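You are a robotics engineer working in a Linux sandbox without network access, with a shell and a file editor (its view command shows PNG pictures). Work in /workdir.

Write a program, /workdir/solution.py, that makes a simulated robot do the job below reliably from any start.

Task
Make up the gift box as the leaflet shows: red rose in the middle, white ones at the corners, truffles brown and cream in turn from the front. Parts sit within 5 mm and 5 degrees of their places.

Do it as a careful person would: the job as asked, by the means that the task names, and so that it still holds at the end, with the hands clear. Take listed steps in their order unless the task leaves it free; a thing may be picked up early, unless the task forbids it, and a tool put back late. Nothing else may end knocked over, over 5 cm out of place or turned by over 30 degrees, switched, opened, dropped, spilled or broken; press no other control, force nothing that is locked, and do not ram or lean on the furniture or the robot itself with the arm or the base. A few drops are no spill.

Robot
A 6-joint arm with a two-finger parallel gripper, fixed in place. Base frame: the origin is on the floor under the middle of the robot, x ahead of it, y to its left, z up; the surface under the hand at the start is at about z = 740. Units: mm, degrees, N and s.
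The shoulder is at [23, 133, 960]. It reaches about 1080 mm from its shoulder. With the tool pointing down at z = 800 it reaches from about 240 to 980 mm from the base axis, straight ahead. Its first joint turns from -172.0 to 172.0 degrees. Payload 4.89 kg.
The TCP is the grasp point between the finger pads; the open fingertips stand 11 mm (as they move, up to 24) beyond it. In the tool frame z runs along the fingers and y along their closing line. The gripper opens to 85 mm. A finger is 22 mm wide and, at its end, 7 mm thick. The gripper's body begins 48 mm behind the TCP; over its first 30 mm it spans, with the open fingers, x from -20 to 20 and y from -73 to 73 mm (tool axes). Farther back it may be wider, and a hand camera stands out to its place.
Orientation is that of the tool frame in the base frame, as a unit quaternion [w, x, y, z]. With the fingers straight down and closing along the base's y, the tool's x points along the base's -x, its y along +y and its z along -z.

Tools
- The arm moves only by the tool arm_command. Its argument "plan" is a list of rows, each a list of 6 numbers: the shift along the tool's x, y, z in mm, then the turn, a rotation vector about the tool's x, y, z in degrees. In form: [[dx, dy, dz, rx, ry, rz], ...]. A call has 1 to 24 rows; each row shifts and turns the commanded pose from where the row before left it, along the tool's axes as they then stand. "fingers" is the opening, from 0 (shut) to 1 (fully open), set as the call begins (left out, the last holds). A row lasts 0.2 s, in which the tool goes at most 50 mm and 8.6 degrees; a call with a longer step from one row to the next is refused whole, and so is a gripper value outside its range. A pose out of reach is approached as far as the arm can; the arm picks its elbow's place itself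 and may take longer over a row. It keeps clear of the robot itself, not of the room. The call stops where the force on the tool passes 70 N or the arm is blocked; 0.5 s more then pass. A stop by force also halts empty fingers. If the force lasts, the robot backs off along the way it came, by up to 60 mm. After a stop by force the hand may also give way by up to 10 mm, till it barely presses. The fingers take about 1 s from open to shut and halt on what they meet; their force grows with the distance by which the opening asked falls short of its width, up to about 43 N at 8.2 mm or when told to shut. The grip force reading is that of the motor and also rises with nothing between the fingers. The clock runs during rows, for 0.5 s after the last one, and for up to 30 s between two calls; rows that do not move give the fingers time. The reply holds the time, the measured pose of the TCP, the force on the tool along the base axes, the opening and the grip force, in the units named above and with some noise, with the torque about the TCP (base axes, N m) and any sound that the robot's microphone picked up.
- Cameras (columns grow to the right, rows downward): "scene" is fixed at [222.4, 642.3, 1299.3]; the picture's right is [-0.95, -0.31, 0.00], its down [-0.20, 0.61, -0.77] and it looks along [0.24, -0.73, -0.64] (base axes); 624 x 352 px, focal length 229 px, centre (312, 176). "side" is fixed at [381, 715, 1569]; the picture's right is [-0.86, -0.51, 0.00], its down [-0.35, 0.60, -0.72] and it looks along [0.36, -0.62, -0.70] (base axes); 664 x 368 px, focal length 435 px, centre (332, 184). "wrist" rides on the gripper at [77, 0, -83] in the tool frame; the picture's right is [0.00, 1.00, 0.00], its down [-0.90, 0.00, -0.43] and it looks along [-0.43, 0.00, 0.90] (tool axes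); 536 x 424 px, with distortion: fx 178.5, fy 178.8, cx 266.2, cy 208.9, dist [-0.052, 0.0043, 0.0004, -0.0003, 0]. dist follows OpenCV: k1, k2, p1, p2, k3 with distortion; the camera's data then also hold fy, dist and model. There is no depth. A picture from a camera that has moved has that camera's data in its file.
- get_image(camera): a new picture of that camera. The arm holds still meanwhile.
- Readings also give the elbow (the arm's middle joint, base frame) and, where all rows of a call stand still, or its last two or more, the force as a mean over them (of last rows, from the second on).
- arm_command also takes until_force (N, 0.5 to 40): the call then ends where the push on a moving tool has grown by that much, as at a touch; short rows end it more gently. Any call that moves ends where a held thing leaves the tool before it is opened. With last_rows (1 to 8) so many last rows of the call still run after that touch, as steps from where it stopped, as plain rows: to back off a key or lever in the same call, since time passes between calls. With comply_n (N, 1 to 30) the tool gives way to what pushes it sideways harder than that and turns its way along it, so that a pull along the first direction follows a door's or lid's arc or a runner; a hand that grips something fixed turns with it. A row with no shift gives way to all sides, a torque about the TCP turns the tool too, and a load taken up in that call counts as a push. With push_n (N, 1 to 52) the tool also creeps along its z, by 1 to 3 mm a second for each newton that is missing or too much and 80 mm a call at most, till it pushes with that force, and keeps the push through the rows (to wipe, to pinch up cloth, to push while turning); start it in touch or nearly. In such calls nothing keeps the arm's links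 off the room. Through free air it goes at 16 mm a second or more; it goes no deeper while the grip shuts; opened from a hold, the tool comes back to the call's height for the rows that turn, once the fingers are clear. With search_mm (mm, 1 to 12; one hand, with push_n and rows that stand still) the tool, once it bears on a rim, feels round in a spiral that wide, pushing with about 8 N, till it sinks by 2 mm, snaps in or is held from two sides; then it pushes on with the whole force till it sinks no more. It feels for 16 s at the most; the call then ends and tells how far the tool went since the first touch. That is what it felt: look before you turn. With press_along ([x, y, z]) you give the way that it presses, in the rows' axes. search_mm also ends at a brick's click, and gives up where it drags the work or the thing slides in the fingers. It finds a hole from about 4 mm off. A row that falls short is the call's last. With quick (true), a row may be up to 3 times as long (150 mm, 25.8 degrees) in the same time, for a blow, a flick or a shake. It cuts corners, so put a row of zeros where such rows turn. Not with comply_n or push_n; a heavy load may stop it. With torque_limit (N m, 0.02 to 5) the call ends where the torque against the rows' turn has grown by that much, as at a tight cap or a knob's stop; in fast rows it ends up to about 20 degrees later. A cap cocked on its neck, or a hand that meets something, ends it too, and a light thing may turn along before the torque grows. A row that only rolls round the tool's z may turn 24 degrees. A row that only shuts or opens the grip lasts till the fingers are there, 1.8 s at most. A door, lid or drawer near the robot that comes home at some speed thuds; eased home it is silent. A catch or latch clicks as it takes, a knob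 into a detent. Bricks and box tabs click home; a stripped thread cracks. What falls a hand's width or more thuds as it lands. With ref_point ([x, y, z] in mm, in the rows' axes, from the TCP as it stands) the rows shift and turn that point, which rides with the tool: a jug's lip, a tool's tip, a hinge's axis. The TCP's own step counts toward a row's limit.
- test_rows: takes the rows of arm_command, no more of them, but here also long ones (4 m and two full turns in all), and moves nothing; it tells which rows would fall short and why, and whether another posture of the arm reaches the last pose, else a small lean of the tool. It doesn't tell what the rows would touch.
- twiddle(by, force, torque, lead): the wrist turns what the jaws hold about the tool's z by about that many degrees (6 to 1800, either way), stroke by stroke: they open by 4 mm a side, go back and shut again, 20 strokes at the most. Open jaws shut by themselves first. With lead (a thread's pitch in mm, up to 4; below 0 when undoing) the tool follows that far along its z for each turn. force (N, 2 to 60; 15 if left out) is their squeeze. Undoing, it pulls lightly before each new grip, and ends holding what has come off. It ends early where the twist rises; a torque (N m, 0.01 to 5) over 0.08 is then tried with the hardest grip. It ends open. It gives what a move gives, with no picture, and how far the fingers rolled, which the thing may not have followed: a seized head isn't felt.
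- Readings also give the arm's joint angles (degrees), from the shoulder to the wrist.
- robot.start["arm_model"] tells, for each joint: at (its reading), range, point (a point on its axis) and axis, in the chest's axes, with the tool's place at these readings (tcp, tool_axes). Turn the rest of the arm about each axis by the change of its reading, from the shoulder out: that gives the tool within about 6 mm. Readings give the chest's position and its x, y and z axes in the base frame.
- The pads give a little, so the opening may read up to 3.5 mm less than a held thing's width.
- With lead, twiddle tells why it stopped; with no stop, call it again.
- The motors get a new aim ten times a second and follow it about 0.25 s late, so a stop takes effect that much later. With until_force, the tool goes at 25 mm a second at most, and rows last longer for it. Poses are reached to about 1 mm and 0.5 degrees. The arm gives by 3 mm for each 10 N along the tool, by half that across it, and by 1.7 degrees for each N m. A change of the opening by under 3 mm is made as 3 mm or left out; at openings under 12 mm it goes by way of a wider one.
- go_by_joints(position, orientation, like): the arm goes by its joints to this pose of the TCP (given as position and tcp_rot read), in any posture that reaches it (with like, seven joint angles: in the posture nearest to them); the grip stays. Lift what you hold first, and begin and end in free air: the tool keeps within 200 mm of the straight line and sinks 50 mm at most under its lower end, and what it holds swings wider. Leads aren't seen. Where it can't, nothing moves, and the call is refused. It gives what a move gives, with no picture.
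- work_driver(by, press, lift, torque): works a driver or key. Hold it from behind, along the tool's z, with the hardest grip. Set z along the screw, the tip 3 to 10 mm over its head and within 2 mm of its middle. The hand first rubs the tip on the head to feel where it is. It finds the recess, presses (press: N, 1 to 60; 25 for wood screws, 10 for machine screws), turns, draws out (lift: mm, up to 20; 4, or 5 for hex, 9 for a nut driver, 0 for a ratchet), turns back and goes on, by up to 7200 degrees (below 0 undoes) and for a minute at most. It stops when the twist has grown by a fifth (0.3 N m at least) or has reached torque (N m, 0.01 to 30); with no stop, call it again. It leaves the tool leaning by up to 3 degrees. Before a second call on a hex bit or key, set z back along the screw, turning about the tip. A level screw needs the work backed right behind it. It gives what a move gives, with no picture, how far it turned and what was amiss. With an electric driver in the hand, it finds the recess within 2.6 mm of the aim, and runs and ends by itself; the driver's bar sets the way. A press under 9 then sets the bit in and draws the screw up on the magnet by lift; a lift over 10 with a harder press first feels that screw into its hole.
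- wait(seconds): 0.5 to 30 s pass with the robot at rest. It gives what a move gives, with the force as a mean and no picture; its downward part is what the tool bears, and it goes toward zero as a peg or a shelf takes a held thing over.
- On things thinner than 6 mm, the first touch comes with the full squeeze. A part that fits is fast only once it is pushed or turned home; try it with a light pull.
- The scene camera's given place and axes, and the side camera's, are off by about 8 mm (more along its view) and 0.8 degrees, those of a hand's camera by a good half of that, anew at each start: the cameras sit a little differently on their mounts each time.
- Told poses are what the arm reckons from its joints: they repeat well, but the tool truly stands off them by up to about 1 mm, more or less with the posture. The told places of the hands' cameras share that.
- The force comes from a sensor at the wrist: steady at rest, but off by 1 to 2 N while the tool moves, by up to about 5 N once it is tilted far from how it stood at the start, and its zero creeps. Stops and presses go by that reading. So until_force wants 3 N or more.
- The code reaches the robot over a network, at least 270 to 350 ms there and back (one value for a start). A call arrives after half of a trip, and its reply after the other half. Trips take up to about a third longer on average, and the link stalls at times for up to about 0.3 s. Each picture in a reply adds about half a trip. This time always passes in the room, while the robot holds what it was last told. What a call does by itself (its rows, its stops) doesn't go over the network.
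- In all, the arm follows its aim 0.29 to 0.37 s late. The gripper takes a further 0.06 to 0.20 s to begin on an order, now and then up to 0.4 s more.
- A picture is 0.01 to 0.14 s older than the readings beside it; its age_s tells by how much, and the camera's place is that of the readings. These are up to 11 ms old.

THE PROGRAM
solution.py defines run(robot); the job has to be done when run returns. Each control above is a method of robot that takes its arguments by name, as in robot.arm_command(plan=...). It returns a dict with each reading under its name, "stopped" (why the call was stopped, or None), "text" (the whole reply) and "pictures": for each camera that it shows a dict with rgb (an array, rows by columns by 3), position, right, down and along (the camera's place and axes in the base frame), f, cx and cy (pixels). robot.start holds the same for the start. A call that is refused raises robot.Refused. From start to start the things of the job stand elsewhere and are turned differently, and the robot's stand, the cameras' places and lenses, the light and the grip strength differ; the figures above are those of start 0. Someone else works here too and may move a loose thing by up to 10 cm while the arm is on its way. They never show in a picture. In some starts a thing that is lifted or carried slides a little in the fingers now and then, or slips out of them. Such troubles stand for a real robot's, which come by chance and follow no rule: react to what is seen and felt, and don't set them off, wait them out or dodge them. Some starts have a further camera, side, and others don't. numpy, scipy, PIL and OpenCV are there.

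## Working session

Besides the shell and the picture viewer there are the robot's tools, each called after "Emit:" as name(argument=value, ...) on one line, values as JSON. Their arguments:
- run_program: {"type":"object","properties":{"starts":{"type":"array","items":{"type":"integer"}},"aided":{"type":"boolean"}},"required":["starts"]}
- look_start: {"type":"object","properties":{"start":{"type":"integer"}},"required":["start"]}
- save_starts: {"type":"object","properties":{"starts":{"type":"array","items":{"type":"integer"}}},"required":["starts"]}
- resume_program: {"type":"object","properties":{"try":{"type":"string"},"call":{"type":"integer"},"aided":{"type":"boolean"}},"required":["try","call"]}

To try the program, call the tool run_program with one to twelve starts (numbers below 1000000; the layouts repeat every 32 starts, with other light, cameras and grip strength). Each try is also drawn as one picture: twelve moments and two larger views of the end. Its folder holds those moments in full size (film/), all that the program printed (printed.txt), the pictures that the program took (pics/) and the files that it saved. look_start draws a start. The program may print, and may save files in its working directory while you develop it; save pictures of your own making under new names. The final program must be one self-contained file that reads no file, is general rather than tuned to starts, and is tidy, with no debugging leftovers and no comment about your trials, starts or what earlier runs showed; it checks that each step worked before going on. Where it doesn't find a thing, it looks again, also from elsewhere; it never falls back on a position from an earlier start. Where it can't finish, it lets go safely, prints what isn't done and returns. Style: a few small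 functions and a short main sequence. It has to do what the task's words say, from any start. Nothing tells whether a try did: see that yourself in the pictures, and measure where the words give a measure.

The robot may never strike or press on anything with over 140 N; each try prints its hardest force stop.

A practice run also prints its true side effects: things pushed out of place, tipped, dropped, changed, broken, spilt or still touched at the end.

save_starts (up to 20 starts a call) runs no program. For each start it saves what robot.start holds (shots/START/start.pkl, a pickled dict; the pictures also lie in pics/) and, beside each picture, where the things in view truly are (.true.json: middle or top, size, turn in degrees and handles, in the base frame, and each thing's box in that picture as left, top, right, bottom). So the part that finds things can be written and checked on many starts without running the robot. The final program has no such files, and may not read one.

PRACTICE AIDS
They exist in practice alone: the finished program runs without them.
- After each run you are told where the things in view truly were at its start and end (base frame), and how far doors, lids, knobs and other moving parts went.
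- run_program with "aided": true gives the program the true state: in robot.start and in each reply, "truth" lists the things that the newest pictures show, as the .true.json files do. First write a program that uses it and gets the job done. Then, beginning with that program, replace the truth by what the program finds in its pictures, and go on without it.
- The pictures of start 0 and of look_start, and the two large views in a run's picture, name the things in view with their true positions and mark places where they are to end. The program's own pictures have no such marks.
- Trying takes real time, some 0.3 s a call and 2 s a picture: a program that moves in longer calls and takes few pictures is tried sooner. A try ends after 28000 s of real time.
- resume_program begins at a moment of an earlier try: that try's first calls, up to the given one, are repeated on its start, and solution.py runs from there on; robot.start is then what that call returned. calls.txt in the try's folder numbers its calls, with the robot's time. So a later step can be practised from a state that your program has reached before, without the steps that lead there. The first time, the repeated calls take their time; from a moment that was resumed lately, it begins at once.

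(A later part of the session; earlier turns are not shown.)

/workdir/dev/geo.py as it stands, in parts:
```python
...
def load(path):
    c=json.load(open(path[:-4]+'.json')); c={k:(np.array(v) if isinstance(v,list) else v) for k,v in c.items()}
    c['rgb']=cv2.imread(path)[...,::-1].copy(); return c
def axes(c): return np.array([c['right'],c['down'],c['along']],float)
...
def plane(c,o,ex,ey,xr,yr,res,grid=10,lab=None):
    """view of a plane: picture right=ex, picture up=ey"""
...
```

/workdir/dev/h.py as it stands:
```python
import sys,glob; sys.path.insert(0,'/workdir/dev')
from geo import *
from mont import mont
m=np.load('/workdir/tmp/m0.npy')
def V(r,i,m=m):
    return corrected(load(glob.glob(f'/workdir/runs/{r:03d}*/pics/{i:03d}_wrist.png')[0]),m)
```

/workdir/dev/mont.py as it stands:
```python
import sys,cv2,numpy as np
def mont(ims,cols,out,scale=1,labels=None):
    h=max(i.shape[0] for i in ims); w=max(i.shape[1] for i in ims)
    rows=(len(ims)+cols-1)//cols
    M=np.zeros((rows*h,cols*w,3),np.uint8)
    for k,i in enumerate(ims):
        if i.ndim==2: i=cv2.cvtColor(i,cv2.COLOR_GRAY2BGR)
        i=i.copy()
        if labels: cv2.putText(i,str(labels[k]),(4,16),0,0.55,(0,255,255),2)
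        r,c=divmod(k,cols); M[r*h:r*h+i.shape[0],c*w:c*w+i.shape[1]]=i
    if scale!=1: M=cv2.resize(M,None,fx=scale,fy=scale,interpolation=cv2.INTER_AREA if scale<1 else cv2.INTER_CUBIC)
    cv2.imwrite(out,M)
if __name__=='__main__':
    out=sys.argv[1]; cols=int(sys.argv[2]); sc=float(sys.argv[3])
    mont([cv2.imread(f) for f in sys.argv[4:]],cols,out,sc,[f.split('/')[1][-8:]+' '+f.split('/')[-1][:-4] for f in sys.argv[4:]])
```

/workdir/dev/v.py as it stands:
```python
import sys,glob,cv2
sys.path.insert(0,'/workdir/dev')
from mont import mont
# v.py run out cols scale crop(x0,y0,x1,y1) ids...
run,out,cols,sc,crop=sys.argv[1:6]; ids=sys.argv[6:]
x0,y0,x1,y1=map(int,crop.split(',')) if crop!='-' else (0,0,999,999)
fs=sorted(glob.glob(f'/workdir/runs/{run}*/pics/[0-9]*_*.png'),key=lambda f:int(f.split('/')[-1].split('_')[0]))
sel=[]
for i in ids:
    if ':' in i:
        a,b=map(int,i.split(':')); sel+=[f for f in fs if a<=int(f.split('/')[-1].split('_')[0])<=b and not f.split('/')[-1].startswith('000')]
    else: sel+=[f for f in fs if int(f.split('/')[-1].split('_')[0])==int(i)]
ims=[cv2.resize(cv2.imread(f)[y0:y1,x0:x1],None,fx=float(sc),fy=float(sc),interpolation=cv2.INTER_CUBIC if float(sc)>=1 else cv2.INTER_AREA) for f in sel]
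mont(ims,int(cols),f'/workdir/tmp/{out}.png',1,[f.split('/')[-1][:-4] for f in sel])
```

View /workdir/tmp/b.png

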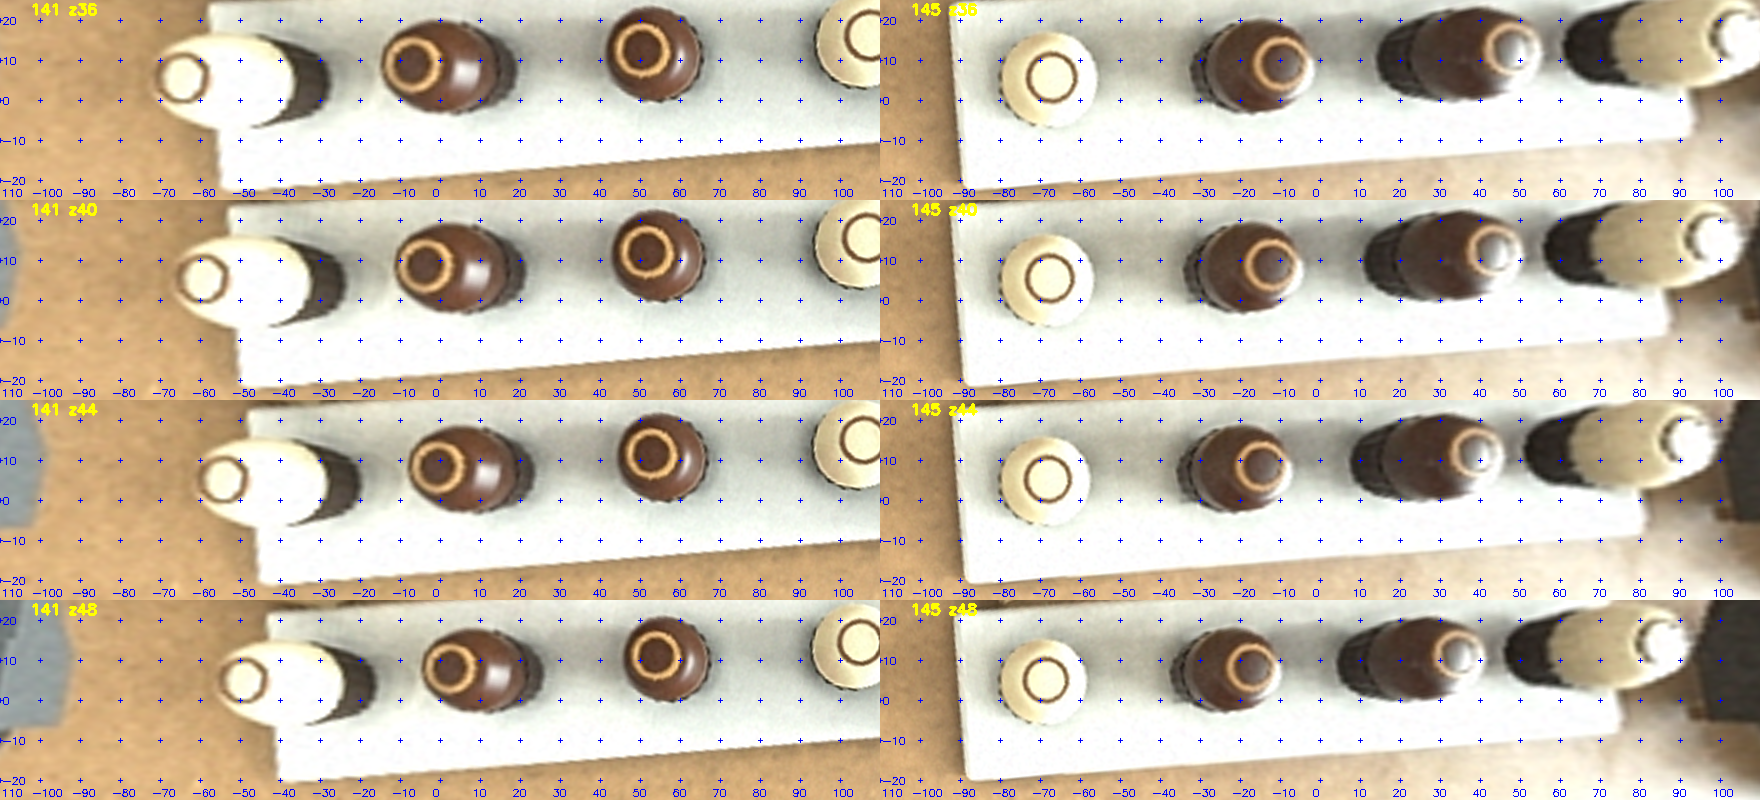

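View /workdir/tmp/a.png

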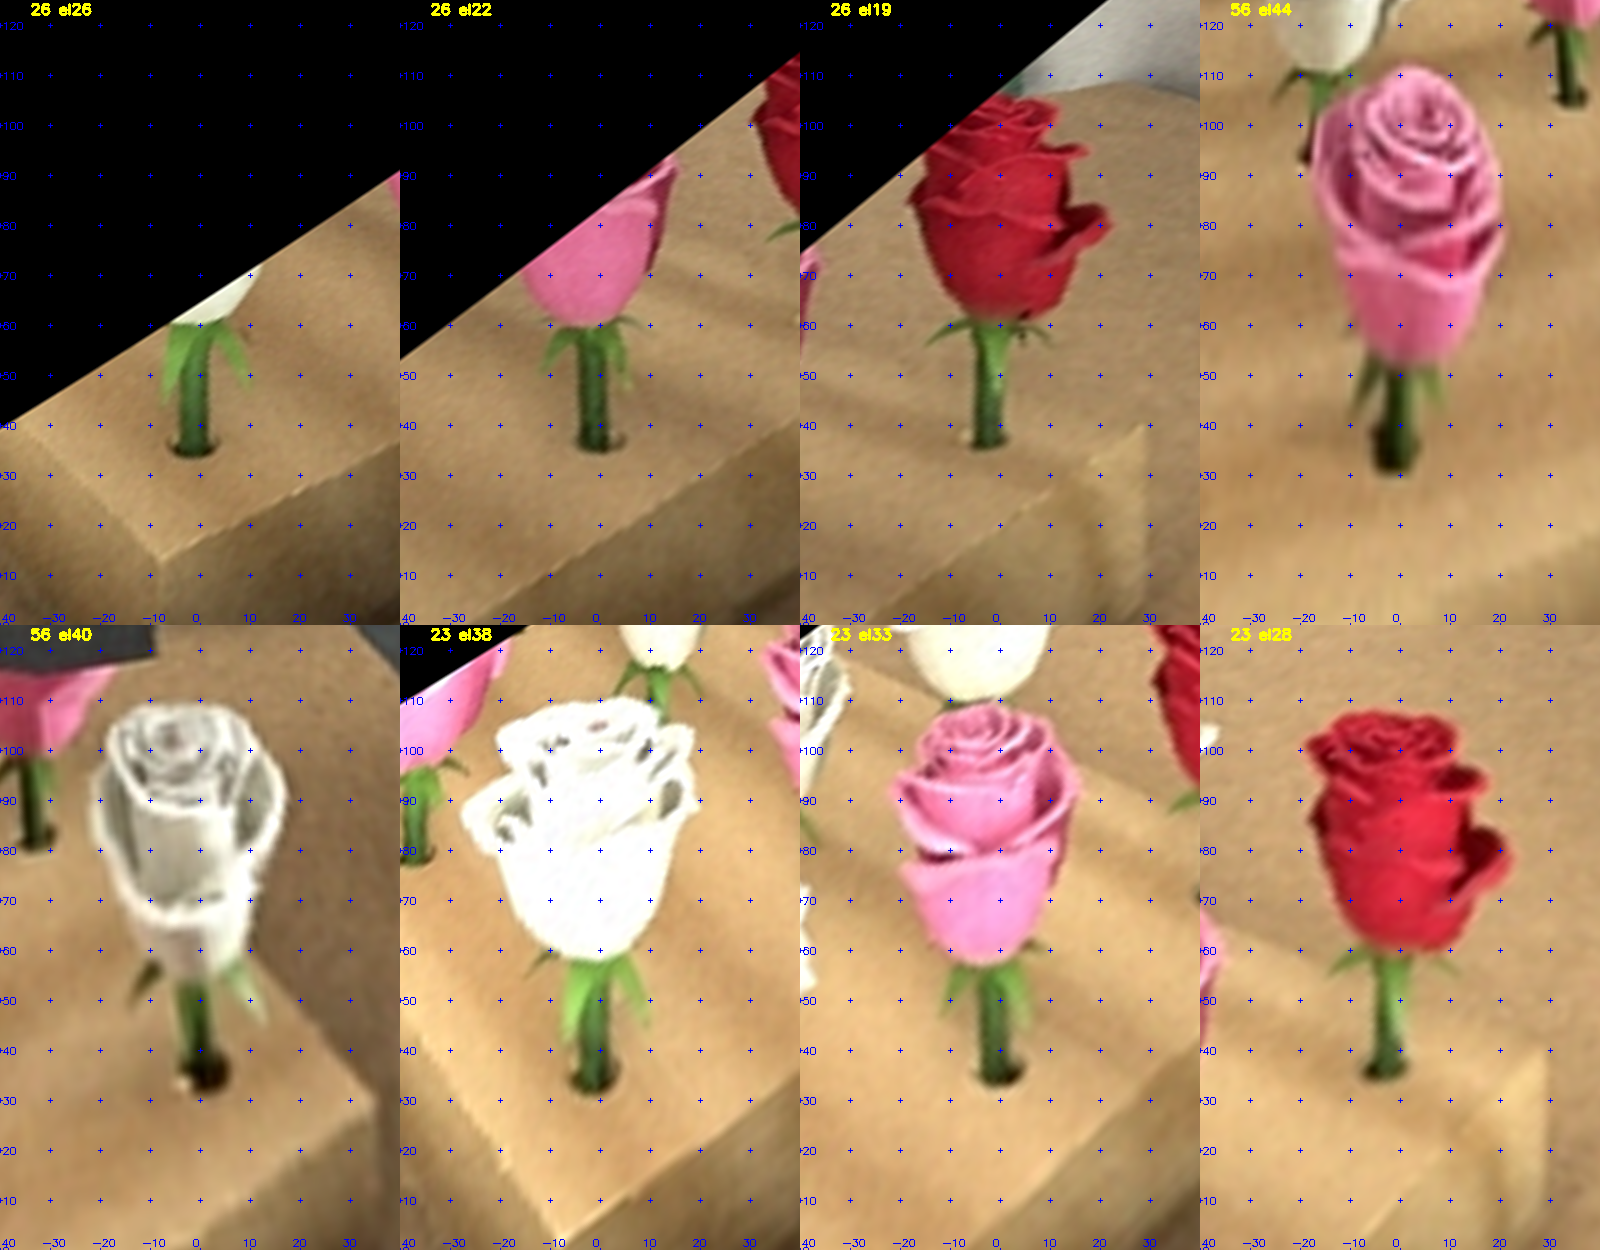

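```bash
cd /workdir; python3 - <<'E'
import sys; sys.path.insert(0,'/workdir/dev')
from h import *
from base import Rq
# finger profile
ims=[]
for i in (99,112,125):
    c=V(5,i); t=load(f'/workdir/runs/005_start0/pics/{i:03d}_wrist.png')
    A=axes(t); y=A[0]; x=-.9026*A[1]-.4305*A[2]; z=-.4305*A[1]+.9026*A[2]
    tcp=t['position']-77*x+83*z
    ims.append(plane(c,tcp+11*x,y,-z,(-70,70),(-30,60),.22,lab=i))
mont(ims,3,'/workdir/tmp/a.png')
import json
def truth(s):
    seen={}
    for c in ['scene','side','wrist']:
        t=json.load(open(f'/workdir/shots/{s}/pics/000_{c}.true.json'))
        for th in t['things']: seen[(th['name'],tuple(th['centre']))]=th
    return list(seen.values())
for s in range(32):
    T=truth(s); out=[]
    for th in T:
        r=np.hypot(*th['centre'][:2]); az=np.degrees(np.arctan2(th['centre'][1],th['centre'][0]))
        if r>950: out.append(f"{th['name'][:9]} {r:.0f}"+(f"/{abs((th['yaw']-az+90)%180-90):.0f}" if 'rose' not in th['name'] else ''))
    b=[t for t in T if 'box' in t['name']][0]
    print(s,len(T),round(np.hypot(*b['centre'][:2])),out)
E
```

```text
0 16 758 ['foam bar 984/25', 'short ros 954']
1 16 734 ['foam bar 978/16']
2 16 771 ['foam bar 1083/38']
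3 16 694 ['foam bar 1001/85']
4 16 832 ['foam bar 1033/19', 'short ros 958']
5 16 782 ['foam bar 969/26', 'foam bar 987/52']
6 16 710 ['foam bar 954/58']
7 16 777 ['foam bar 998/37', 'short ros 968']
8 16 800 ['foam bar 1026/27', 'short ros 961']
9 16 754 ['foam bar 1049/47', 'foam bar 1048/39']
10 16 792 ['foam bar 1034/64']
11 16 764 ['foam bar 1033/84']
12 16 720 []
13 16 739 ['foam bar 1038/2']
14 16 786 ['foam bar 1032/72']
15 16 851 ['foam bar 1067/61', 'short ros 981']
16 16 708 ['foam bar 1005/36', 'foam bar 1009/36']
17 16 749 ['foam bar 955/19']
18 16 707 ['foam bar 1020/38']
19 16 755 []
20 16 819 ['foam bar 999/52', 'short ros 993', 'short ros 953', 'short ros 967']
21 16 707 ['short ros 986']
22 16 799 ['foam bar 1021/57']
23 16 800 ['short ros 969']
24 16 684 ['short ros 952']
25 16 818 ['foam bar 1009/31', 'short ros 999', 'short ros 972', 'short ros 979']
26 16 804 ['foam bar 1022/33', 'foam bar 1036/32']
27 16 717 []
28 16 839 ['foam bar 957/28', 'foam bar 979/23', 'foam bar 1054/20', 'short ros 980', 'short ros 953', 'truffle i 963/64']
29 16 826 ['foam bar 1105/83', 'foam bar 1032/17', 'foam bar 953/27']
30 16 746 ['short ros 985']
31 16 764 ['short ros 985']
```

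View /workdir/tmp/a.png

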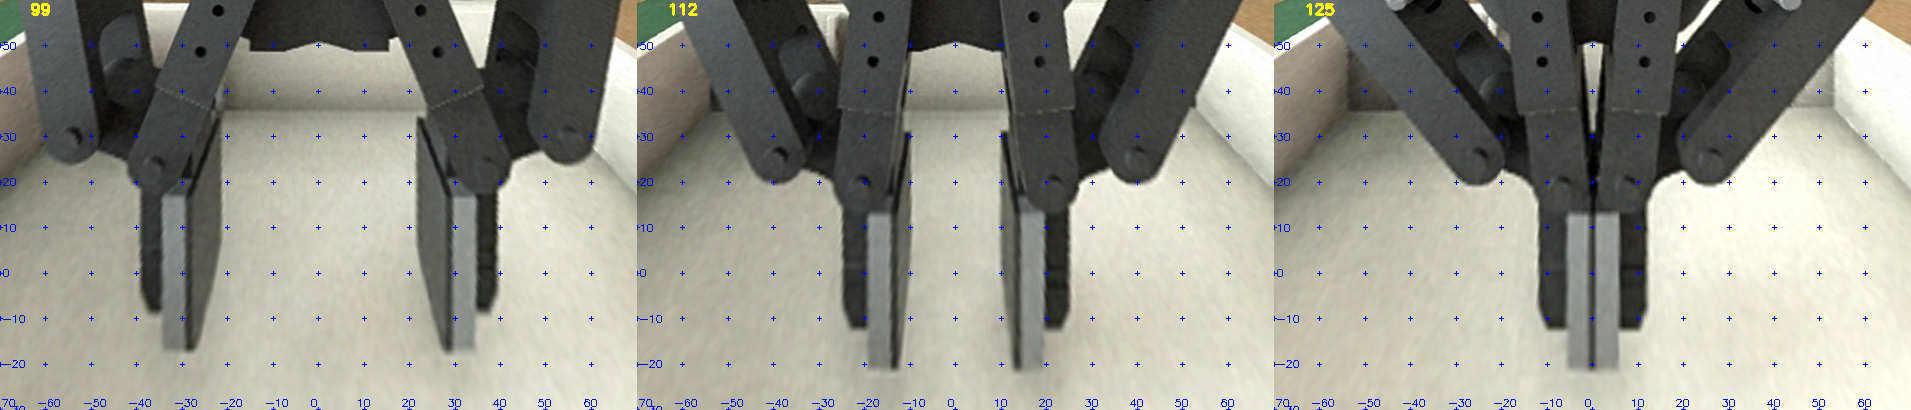

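```bash
cd /workdir; cat > dev/base2.py <<'E'
import numpy as np, cv2, pickle, json
from scipy.spatial.transform import Rotation as Rot
def Rq(q): return Rot.from_quat([q[1],q[2],q[3],q[0]]).as_matrix()
def Rz(a): return Rot.from_euler('z',a,degrees=True).as_matrix()
def Ry(a): return Rot.from_euler('y',a,degrees=True).as_matrix()
def Rx(a): return Rot.from_euler('x',a,degrees=True).as_matrix()
DOWN=np.diag([-1.,1,-1])
def down(yaw=0,tilt=0,roll=0): return Rz(yaw)@Ry(-tilt)@Rx(roll)@DOWN
def tip(g): return np.interp(g,[0,10,25,40,55,70,85],[24.1,24.5,24.1,22.8,20.2,16.6,11.1])
class Arm:
    def __init__(s,robot):
        s.r=robot; s.take(robot.start); s.cp,s.cR=s.p,s.R; s.n=0
    def take(s,rep):
        s.rep=rep; s.p=np.array(rep['position'],float); s.R=Rq(rep['tcp_rot']); return rep
    def rows(s,p0,R0,p,R,step=45,turn=8):
        rv=Rot.from_matrix(R0.T@R).as_rotvec(degrees=True)
        n=max(1,int(np.ceil(max(np.linalg.norm(p-p0)/step,np.linalg.norm(rv)/turn))))
        out=[];Rc=R0
        for i in range(n):
            out.append([*(Rc.T@(p-p0)/n),*(rv/n)]); Rc=Rc@Rot.from_rotvec(rv/n,degrees=True).as_matrix()
        return [[float(x) for x in r] for r in out]
    def go(s,p,R=None,step=45,turn=8,**kw):
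        p=np.array(p,float); R=s.cR if R is None else R
        rows=s.rows(s.cp,s.cR,p,R,step,turn)
        while rows:
            s.take(s.r.arm_command(plan=rows[:24],**kw)); rows=rows[24:]
            if s.rep['stopped']: break
        e=Rot.from_matrix(s.R@R.T).as_rotvec(degrees=True)
        if s.rep['stopped'] or np.linalg.norm(s.p-p)>4: s.cp,s.cR=s.p,s.R
        else: s.cp,s.cR=p,R
        print('go',p.round(1),'err',(s.p-p).round(1),e.round(1),'F',s.rep['wrist_force'],'gap',s.rep['finger_gap'],s.rep['grasp_force'],(s.rep['stopped'] or '')[:90],'t',s.rep['time'],[k+str(v) for k,v in s.rep.items() if 'sound' in k])
        return s.rep
    def z(s,z,**kw): return s.go([*s.cp[:2],z],**kw)
    def grip(s,gap,n=1,**kw):
        s.take(s.r.arm_command(plan=[[0.]*6]*n,fingers=float(gap/85),**kw))
        print('grip',gap,'->',s.rep['finger_gap'],s.rep['grasp_force'],'F',s.rep['wrist_force'],s.p,s.rep['stopped'],'t',s.rep['time'],[k+str(v) for k,v in s.rep.items() if 'sound' in k])
        return s.rep
    def wait(s):
        r=s.take(s.r.wait(seconds=1)); print('wait',r['mean force'],r['moment'],r['finger_gap'],r['grasp_force'])
    def pic(s,c='wrist'):
        r=s.r.get_image(camera=c)
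        return r['pictures'][c]
    def show(s,name):
        for t in s.r.get_image(camera='wrist').get('truth',[]):
            if name in t['name']: print('   TRUTH',t['name'],t['centre'],t['yaw'],t['tilt'],t['foot_top_z'])
B=np.array([756.5,37.5,0])
def box(x,y,z): return B+Rz(-90)@[x,y,z]
E
cat dev/base2.py > solution.py; cat >> solution.py <<'E'
def run(robot):
    a=Arm(robot)
    # divider
    a.go([602.5,86,900],down(104),fingers=20/85); a.pic()
    a.z(796-16+24); a.pic(); a.grip(0); a.wait(); a.pic()
    a.z(830,step=15); a.z(890); a.wait(); a.pic()
    a.go(box(56,0,890),down(0)); a.z(862); a.show('divider')
    a.z(802,step=3,until_force=5); a.wait(); a.grip(14); a.z(900); a.show('divider')
    # liner, by the wall that ends next to the divider
    L=np.array([645.5,-206,0]); w=L+Rz(-91)@[83,0,0]
    a.go([w[0],w[1],900],down(-1),fingers=20/85); a.pic()
    a.z(776-9+24); a.grip(0); a.wait(); a.pic()
    a.z(900,step=15); a.wait(); a.show('liner')
    a.go(box(-40+83,0,900),down(0)); a.z(858); a.show('liner')
    a.z(795,step=3,until_force=5); a.wait(); a.show('liner'); a.grip(8); a.z(900); a.show('liner')
    # foam
    a.go([848.5,-141,900],down(-1),fingers=68/85); a.z(784-10+20); a.pic(); a.grip(40); a.wait(); a.show('foam')
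    a.z(900,step=20); a.wait(); a.show('foam')
    a.go(box(-40,54,900),down(90)); a.z(858); a.show('foam')
    a.z(800,step=3,until_force=5); a.wait(); a.show('foam'); a.grip(60); a.z(900); a.show('foam')
    # drag
    a.go([800,-400,900],down(-26),fingers=0); 
    R=down(-26,28); t=np.array([881,-439,784.]); d=np.array([np.cos(-.45),np.sin(-.45),0])
    p=t-24*R[:,2]+[0,0,5]
    a.go(p+[0,0,30],R); a.pic(); a.go(p-[0,0,10],R,step=2,until_force=4); a.wait()
    a.go(a.cp-[0,0,1.5]); a.wait()
    a.go(a.cp-70*d,step=6); a.wait(); a.show('foam'); a.z(880); a.show('foam')
E
```

```text
(no output)
```

Emit:
run_program(starts=[0], aided=true)

```text
start 0: the program ran to its end; ended at 110 s after 67 calls; force stops 0; side effects: none; picture: runs/006_start0/film.png
truly, at the start (base frame, mm): wooden gift box middle [757.0, 39.0, 770.0], turned -90.0 degrees; plywood divider middle [603.0, 87.0, 771.0], turned 14.0 degrees; plastic liner middle [646.0, -205.0, 758.0], turned -91.0 degrees; foam bar middle [849.0, -140.0, 762.0], turned -1.0 degrees; foam bar middle [906.0, -274.0, 762.0], turned -30.0 degrees; foam bar middle [881.0, -438.0, 762.0], turned -51.0 degrees; short rose middle [760.0, 441.0, 795.0], turned -70.0 degrees; short rose middle [831.0, 469.0, 795.0], turned -30.0 degrees; short rose middle [740.0, 274.0, 795.0], turned 10.0 degrees; short rose middle [810.0, 300.0, 795.0], turned 50.0 degrees; short rose middle [884.0, 324.0, 795.0], turned 90.0 degrees; short rose middle [686.0, 414.0, 795.0], turned 130.0 degrees; short rose middle [855.0, 395.0, 795.0], turned 170.0 degrees; short rose middle [714.0, 343.0, 795.0], turned -150.0 degrees; short rose middle [785.0, 369.0, 795.0], turned -110.0 degrees; truffle insert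 middle [640.0, -478.0, 765.0], turned 133.0 degrees
truly, at the end (base frame, mm): wooden gift box middle [764.0, 37.0, 770.0], turned -91.0 degrees; plywood divider middle [763.0, -20.0, 773.0], turned -91.0 degrees; plastic liner middle [767.0, 76.0, 766.0], turned -91.0 degrees; foam bar middle [849.0, -140.0, 762.0], turned -1.0 degrees; foam bar middle [906.0, -274.0, 762.0], turned -30.0 degrees; foam bar middle [846.0, -422.0, 762.0], turned -51.0 degrees; short rose middle [760.0, 441.0, 795.0], turned -70.0 degrees; short rose middle [831.0, 469.0, 795.0], turned -30.0 degrees; short rose middle [740.0, 274.0, 795.0], turned 10.0 degrees; short rose middle [810.0, 300.0, 795.0], turned 50.0 degrees; short rose middle [884.0, 324.0, 795.0], turned 90.0 degrees; short rose middle [686.0, 414.0, 795.0], turned 130.0 degrees; short rose middle [855.0, 395.0, 795.0], turned 170.0 degrees; short rose middle [714.0, 343.0, 795.0], turned -150.0 degrees; short rose middle [785.0, 369.0, 795.0], turned -110.0 degrees; truffle insert middle [640.0, -478.0, 765.0], turned 133.0 degrees
oam bar [906.0, -274.0, 762.0] -30.0 0 [740.0, 784.0]
   TRUTH foam bar [881.0, -438.0, 762.0] -51.0 0 [740.0, 784.0]
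go [810.5  77.5 900. ] err [-0.7 -0.2  0.5] [-0.1 -0.2  0.2] F [-0.5, 0.7, -0.4] gap 40.4 0.1  t 74.3 []
go [810.5  77.5 858. ] err [-0.5 -0.4 -0.4] [-0.  -0.2  0.1] F [0.2, 0.6, 0.0] gap 40.4 0.0  t 75.5 []
   TRUTH foam bar [849.0, -140.0, 762.0] -1.0 0 [740.0, 784.0]
   TRUTH foam bar [906.0, -274.0, 762.0] -30.0 0 [740.0, 784.0]
   TRUTH foam bar [881.0, -438.0, 762.0] -51.0 0 [740.0, 784.0]
go [810.5  77.5 800. ] err [ 0.2 -0.1  0.1] [-0.  -0.2  0.1] F [-0.3, 0.0, 0.2] gap 40.4 0.2  t 81.0 []
wait [-0.22, 0.26, 0.21] [-0.06, -0.05, 0.0] 40.4 0.0
   TRUTH foam bar [849.0, -140.0, 762.0] -1.0 0 [740.0, 784.0]
   TRUTH foam bar [906.0, -274.0, 762.0] -30.0 0 [740.0, 784.0]
   TRUTH foam bar [881.0, -438.0, 762.0] -51.0 0 [740.0, 784.0]
grip 60 -> 60.0 0.1 F [-2.8, -0.4, 0.5] [810.   77.  799.9] None t 85.0 []
go [810.5  77.5 900. ] err [-0.2 -0.3  0.6] [-0.1 -0.2  0.1] F [-0.2, 0.4, -0.4] gap 60.4 0.0  t 86.6 []
   TRUTH foam bar [849.0, -140.0, 762.0] -1.0 0 [740.0, 784.0]
   TRUTH foam bar [906.0, -274.0, 762.0] -30.0 0 [740.0, 784.0]
   TRUTH foam bar [881.0, -438.0, 762.0] -51.0 0 [740.0, 784.0]
go [ 800. -400.  900.] err [ 1.1 -0.2 -0.2] [ 0.2 -0.1  0.5] F [-0.1, 0.5, 0.0] gap 0.0 25.7  t 91.1 []
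go [ 870.9 -434.1  840.2] err [ 1.3 -0.   0.2] [-0.1  0.1  0.1] F [-2.5, -1.0, -0.2] gap 0.0 26.7  t 92.9 []
go [ 870.9 -434.1  800.2] err [ 2.  -0.3 10. ] [-0.1  0.   0.1] F [-1.9, -0.4, -0.1] gap 0.0 26.0 stopped in row 18: the force on the tool changed by as much as was asked; the commanded po t 97.8 []
wait [-1.88, -0.54, 0.03] [0.04, -0.24, 0.07] 0.0 26.4
go [ 872.9 -434.4  808.7] err [0.1 0.  1.7] [0. 0. 0.] F [-2.3, -0.3, 3.3] gap 0.0 32.7  t 100.9 []
wait [-2.13, -0.34, 3.44] [0.1, -0.21, 0.09] 0.0 33.2
go [ 809.9 -404.   808.7] err [ 0.5 -0.4  0.4] [0. 0. 0.] F [-0.2, -0.4, 2.3] gap 0.0 32.2  t 106.1 []
wait [-0.41, 0.1, 2.27] [0.12, -0.15, 0.07] 0.0 32.6
   TRUTH foam bar [849.0, -140.0, 762.0] -1.0 0 [740.0, 784.0]
   TRUTH foam bar [906.0, -274.0, 762.0] -30.0 0 [740.0, 784.0]
   TRUTH foam bar [846.0, -422.0, 761.0] -51.0 0 [739.0, 783.0]
go [ 809.9 -404.   880. ] err [ 0.6 -0.4 -0.1] [0. 0. 0.] F [-1.5, -0.6, -0.2] gap 0.0 26.4  t 109.8 []
   TRUTH foam bar [849.0, -140.0, 762.0] -1.0 0 [740.0, 784.0]
   TRUTH foam bar [906.0, -274.0, 762.0] -30.0 0 [740.0, 784.0]
   TRUTH foam bar [846.0, -422.0, 762.0] -51.0 0 [740.0, 784.0]
```

```bash
cd /workdir; head -n 42 runs/006_start0/printed.txt | cut -c1-260; python3 dev/v.py 006 a 4 0.9 0,0,536,360 1:45
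```

```text
go [602.5  86.  900. ] err [-0.3  0.2 -0.5] [ 0.1  0.2 -0. ] F [0.4, 0.1, 0.3] gap 20.4 0.0  t 3.5 []
go [602.5  86.  804. ] err [-0.4 -0.3 -0.3] [ 0.1  0.3 -0.1] F [0.1, -0.1, 0.0] gap 20.4 0.0  t 5.5 []
grip 0 -> 6.0 41.4 F [0.4, 0.1, 0.4] [602.1  85.7 803.8] None t 7.7 []
wait [0.44, -0.06, 0.31] [0.04, 0.02, 0.01] 6.0 41.1
go [602.5  86.  830. ] err [-0.2  0.  -0.2] [ 0.1  0.3 -0.1] F [0.6, 0.1, -0.6] gap 6.0 40.7  t 11.3 []
go [602.5  86.  890. ] err [-0.7 -0.1  0.2] [ 0.1  0.3 -0.1] F [0.2, -0.3, -0.5] gap 6.0 41.1  t 12.7 []
wait [-0.03, -0.4, -0.58] [0.04, -0.04, -0.01] 6.0 41.2
go [756.5 -18.5 890. ] err [ 0.2 -0.1 -0.2] [0.1 0.2 0. ] F [0.0, 0.0, -0.3] gap 6.0 41.6  t 18.6 []
go [756.5 -18.5 862. ] err [0.1 0.  0. ] [0.  0.2 0. ] F [0.0, -0.2, -0.6] gap 6.0 41.2  t 19.8 []
   TRUTH plywood divider [757.0, -19.0, 829.0] -90.0 0 [804.0, 855.0]
go [756.5 -18.5 802. ] err [0.  0.2 4.1] [0.  0.1 0. ] F [-0.5, 0.2, -0.1] gap 6.0 41.2 stopped in row 20: the force on the tool changed by as much as was asked; the commanded po t 25.2 []
wait [-0.17, 0.08, 0.0] [-0.01, -0.05, -0.01] 6.0 41.5
grip 14 -> 14.0 0.1 F [-0.3, 0.3, 0.1] [756.6 -18.3 806.1] None t 28.5 []
go [756.5 -18.3 900. ] err [-0.3 -0.4  0.2] [ 0.  -0.1  0. ] F [0.0, 0.0, -0.1] gap 14.0 0.1  t 30.0 []
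   TRUTH plywood divider [757.0, -19.0, 773.0] -90.0 0 [748.0, 798.0]
go [ 644.1 -289.   900. ] err [-1.6 -0.8  0.1] [ 0.3 -0.1 -0. ] F [0.5, 0.2, 0.0] gap 20.0 0.1  t 33.0 []
go [ 644.1 -289.   791. ] err [-1.2 -0.1  0.3] [ 0.2  0.1 -0. ] F [0.1, 0.2, 0.5] gap 20.0 0.0  t 35.0 []
grip 0 -> 2.8 37.6 F [-0.2, 0.4, 0.8] [ 642.9 -289.1  791.4] None t 36.8 []
wait [-0.25, 0.39, 0.33] [-0.1, -0.08, 0.0] 2.8 37.8
go [ 644.1 -289.   900. ] err [-1.  -0.7  0. ] [ 0.1 -0.  -0. ] F [-0.2, -0.2, -1.0] gap 2.8 37.7  t 41.7 []
wait [-0.29, -0.07, -1.02] [-0.03, -0.01, -0.02] 2.8 38.3
   TRUTH plastic liner [647.0, -207.0, 866.0] -91.0 0 [847.0, 884.0]
go [756.5  -5.5 900. ] err [-0.2 -0.4  0. ] [0.1 0.  0. ] F [-0.2, -0.5, -0.1] gap 2.8 37.6  t 46.5 []
go [756.5  -5.5 858. ] err [-0.1 -0.2 -0.2] [0.1 0.  0. ] F [-0.1, -0.2, 0.2] gap 2.8 37.7  t 47.8 []
   TRUTH plastic liner [759.0, 76.0, 824.0] -90.0 1 [805.0, 843.0]
go [756.5  -5.5 795. ] err [-0.4 -0.8 21.4] [0.1 0.  0. ] F [0.2, 0.2, 1.2] gap 2.8 38.2 stopped in row 17: the force on the tool changed by as much as was asked; the commanded po t 52.4 []
wait [0.17, 0.3, 0.64] [-0.07, 0.02, 0.0] 2.8 38.5
   TRUTH plastic liner [758.0, 76.0, 782.0] -90.0 1 [763.0, 801.0]
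grip 8 -> 8.0 0.1 F [-0.3, 0.8, 0.7] [756.1  -6.2 816.7] None t 56.6 []
go [756.1  -6.3 900. ] err [0.  0.6 0.3] [ 0.  -0.1 -0. ] F [-0.1, 0.2, -0.7] gap 8.0 0.0  t 58.0 []
   TRUTH plastic liner [758.0, 74.0, 766.0] -90.0 0 [748.0, 784.0]
go [ 848.5 -141.   900. ] err [-0.4 -0.3  0.4] [0.1 0.1 0.1] F [0.4, 0.7, 0.1] gap 68.0 0.1  t 60.5 []
go [ 848.5 -141.   794. ] err [ 0.1  1.9 14.6] [ 1.7 -0.2  0.4] F [-7.2, 6.1, 28.2] gap 71.2 11.9  t 62.0 []
grip 40 -> 43.2 11.7 F [-9.9, 10.2, 41.0] [ 848.8 -137.6  814.5] None t 64.3 []
wait [-9.69, 10.4, 40.8] [1.47, 0.29, 0.29] 43.2 11.8
   TRUTH foam bar [849.0, -140.0, 762.0] -1.0 0 [740.0, 784.0]
   TRUTH foam bar [906.0, -274.0, 762.0] -30.0 0 [740.0, 784.0]
   TRUTH foam bar [881.0, -438.0, 762.0] -51.0 0 [740.0, 784.0]
go [ 848.6 -139.1  900. ] err [  0.1   0.8 -14. ] [-1.8  0.2 -0.6] F [-0.1, 0.1, -0.1] gap 40.4 0.0  t 68.6 []
wait [-0.19, 0.17, -0.3] [-0.02, -0.07, -0.01] 40.4 0.1
   TRUTH foam bar [849.0, -140.0, 762.0] -1.0 0 [740.0, 784.0]
   TRUTH foam bar [906.0, -274.0, 762.0] -30.0 0 [740.0, 784.0]
```

View /workdir/tmp/a.png

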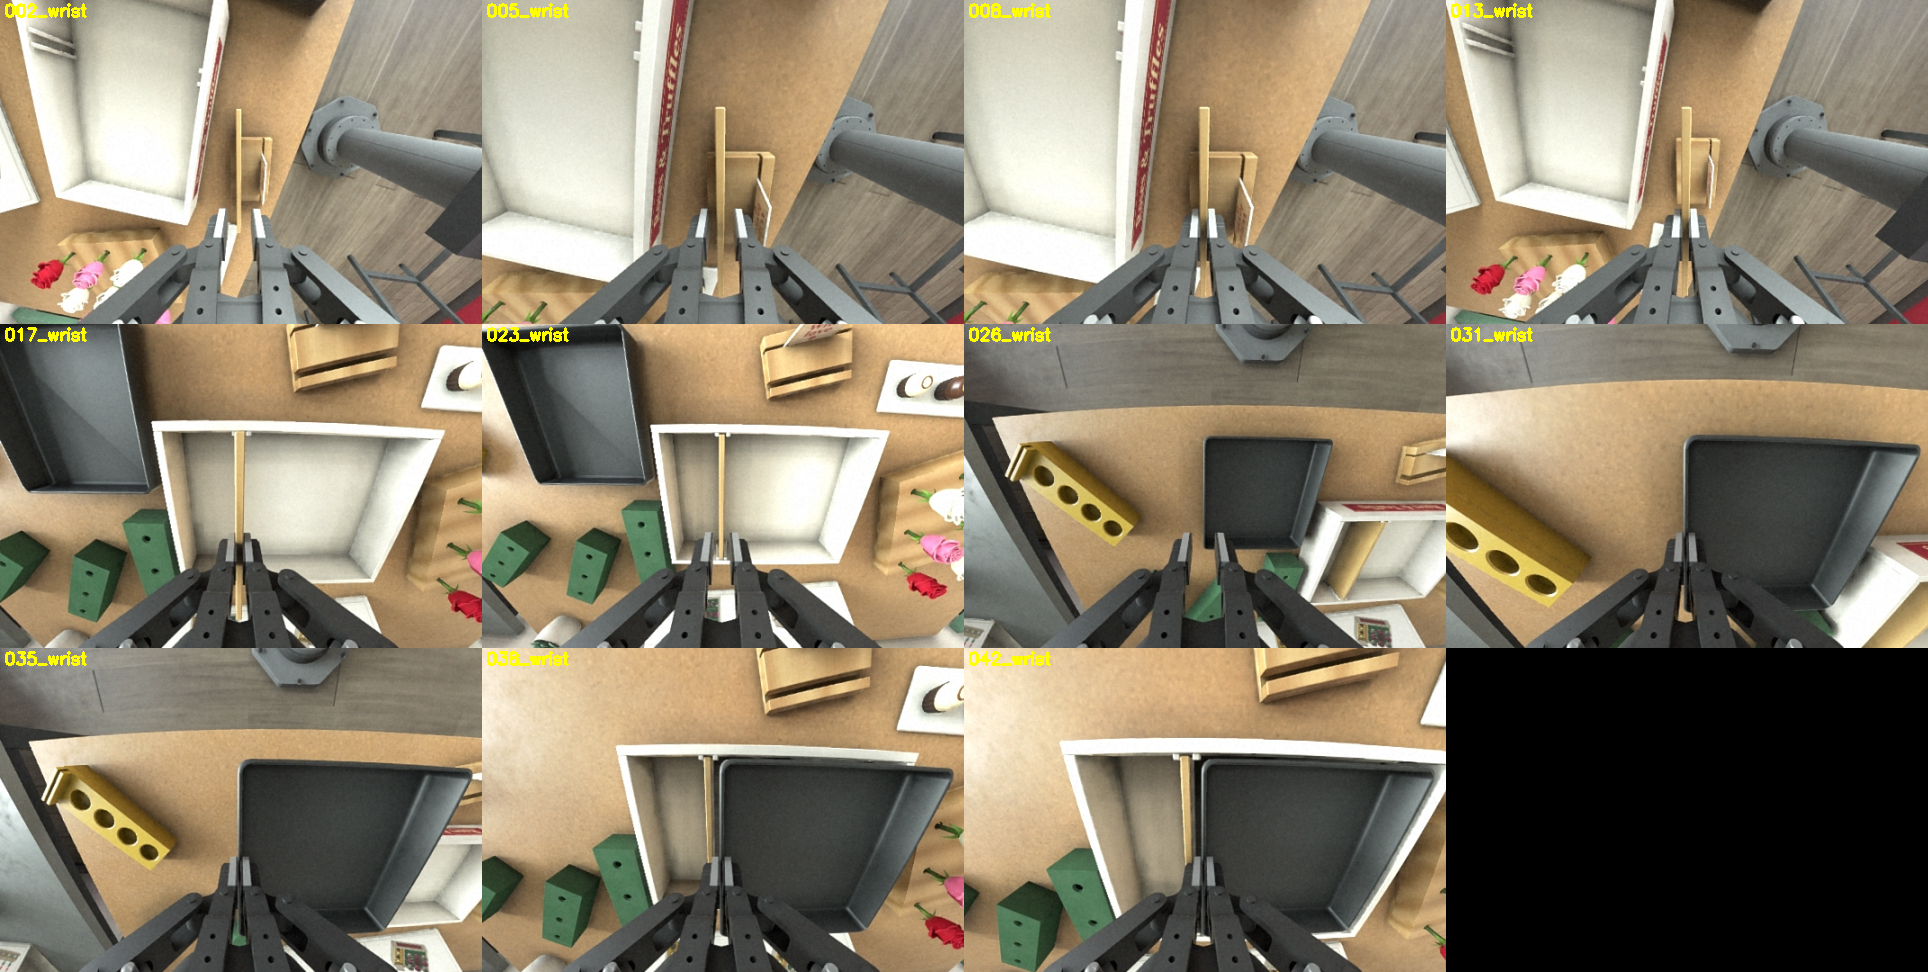

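```bash
cd /workdir; python3 - <<'E'
import sys; sys.path.insert(0,'/workdir/dev')
from h import *
# rectify the leaflet's top view using the drawn box's corners
ims=[]
for i,cs in [(15,None),(17,None)]:
    c=V(4,i); 
    n=np.array([150,0,260.]);n/=np.linalg.norm(n)
    ims.append(plane(c,np.array([972,-50,740]),[0,-1,0],n,(-65,65),(0,110),.14,grid=0))
mont(ims,2,'/workdir/tmp/a.png')
E
sed -n 40,48p runs/006_start0/calls.txt
cat dev/base2.py > solution.py; cat >> solution.py <<'E'
def run(robot):
    a=Arm(robot)
    a.go([800,0,900],down(0))
    def bar(c,yaw,off,slot,ty,gap=59,depth=8):
        c=np.array([*c,0])+Rz(yaw)@[off,0,0]
        a.go([c[0],c[1],900],down(yaw),fingers=gap/85); a.z(830); a.z(784-depth+20.3,step=4,until_force=5); a.pic(); a.grip(44); a.wait(); a.pic()
        a.z(900,step=20); a.wait(); a.show('foam')
        a.go(box(-38+(off if ty<0 else -off),slot,900),down(ty)); a.z(860); a.show('foam')
        a.z(800,step=3,until_force=4); a.wait(); a.show('foam'); a.grip(58); a.z(900); a.show('foam')
    bar((848.5,-141),-1,25,55,90)
    bar((905.5,-275),-30,0,-55,90)
    a.go([800,-400,900],down(-26),fingers=0); 
    R=down(-26,28); t=np.array([881,-439,784.]); d=np.array([np.cos(-.45),np.sin(-.45),0])
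    p=t-24*R[:,2]+[0,0,5]
    a.go(p+[0,0,30],R); a.go(p-[0,0,10],R,step=2,until_force=4)
    a.go(a.cp-[0,0,3.5]); a.wait()
    a.go(a.cp-30*d,step=6); a.wait(); a.show('foam')
    a.go(a.cp-30*d,step=30); a.wait(); a.show('foam')
    a.z(880); a.go([800,-400,900],down(0))
    # insert
    I=np.array([639.5,-479,0])+Rz(133)@[0,-7.7,0]
    a.go([I[0],I[1],900],down(-47),fingers=30/85); a.z(820); a.pic(); a.z(778-10+24,step=3,until_force=4); a.pic(); a.grip(0); a.wait()
    a.z(900,step=20); a.wait(); a.show('insert')
    a.go([700,-200,900],down(0))
    a.go(box(95,-7.7,900),down(90)); a.z(860); a.show('insert')
    a.z(790,step=3,until_force=5); a.wait(); a.show('insert'); a.grip(29); a.z(900); a.show('insert')
    # finger profile on the box's left wall
    a.go(box(-160,0,900),down(0),fingers=0)
    for o in (6,7,8,9,10,11,12,13,15):
        a.go(box(-134-o,-40,832)); a.z(785,step=2,until_force=3); print('PROFILE',o,(B-a.p)[1]+134,800-(a.p[2]-24.1)); a.z(832)
    a.z(900); a.show('box')
E
```

```text
40 62.4 s get_image
41 64.3 s arm_command
42 66.1 s wait
43 66.5 s get_image
44 68.6 s arm_command
45 70.4 s wait
46 70.8 s get_image
47 74.3 s arm_command
48 75.5 s arm_command
```

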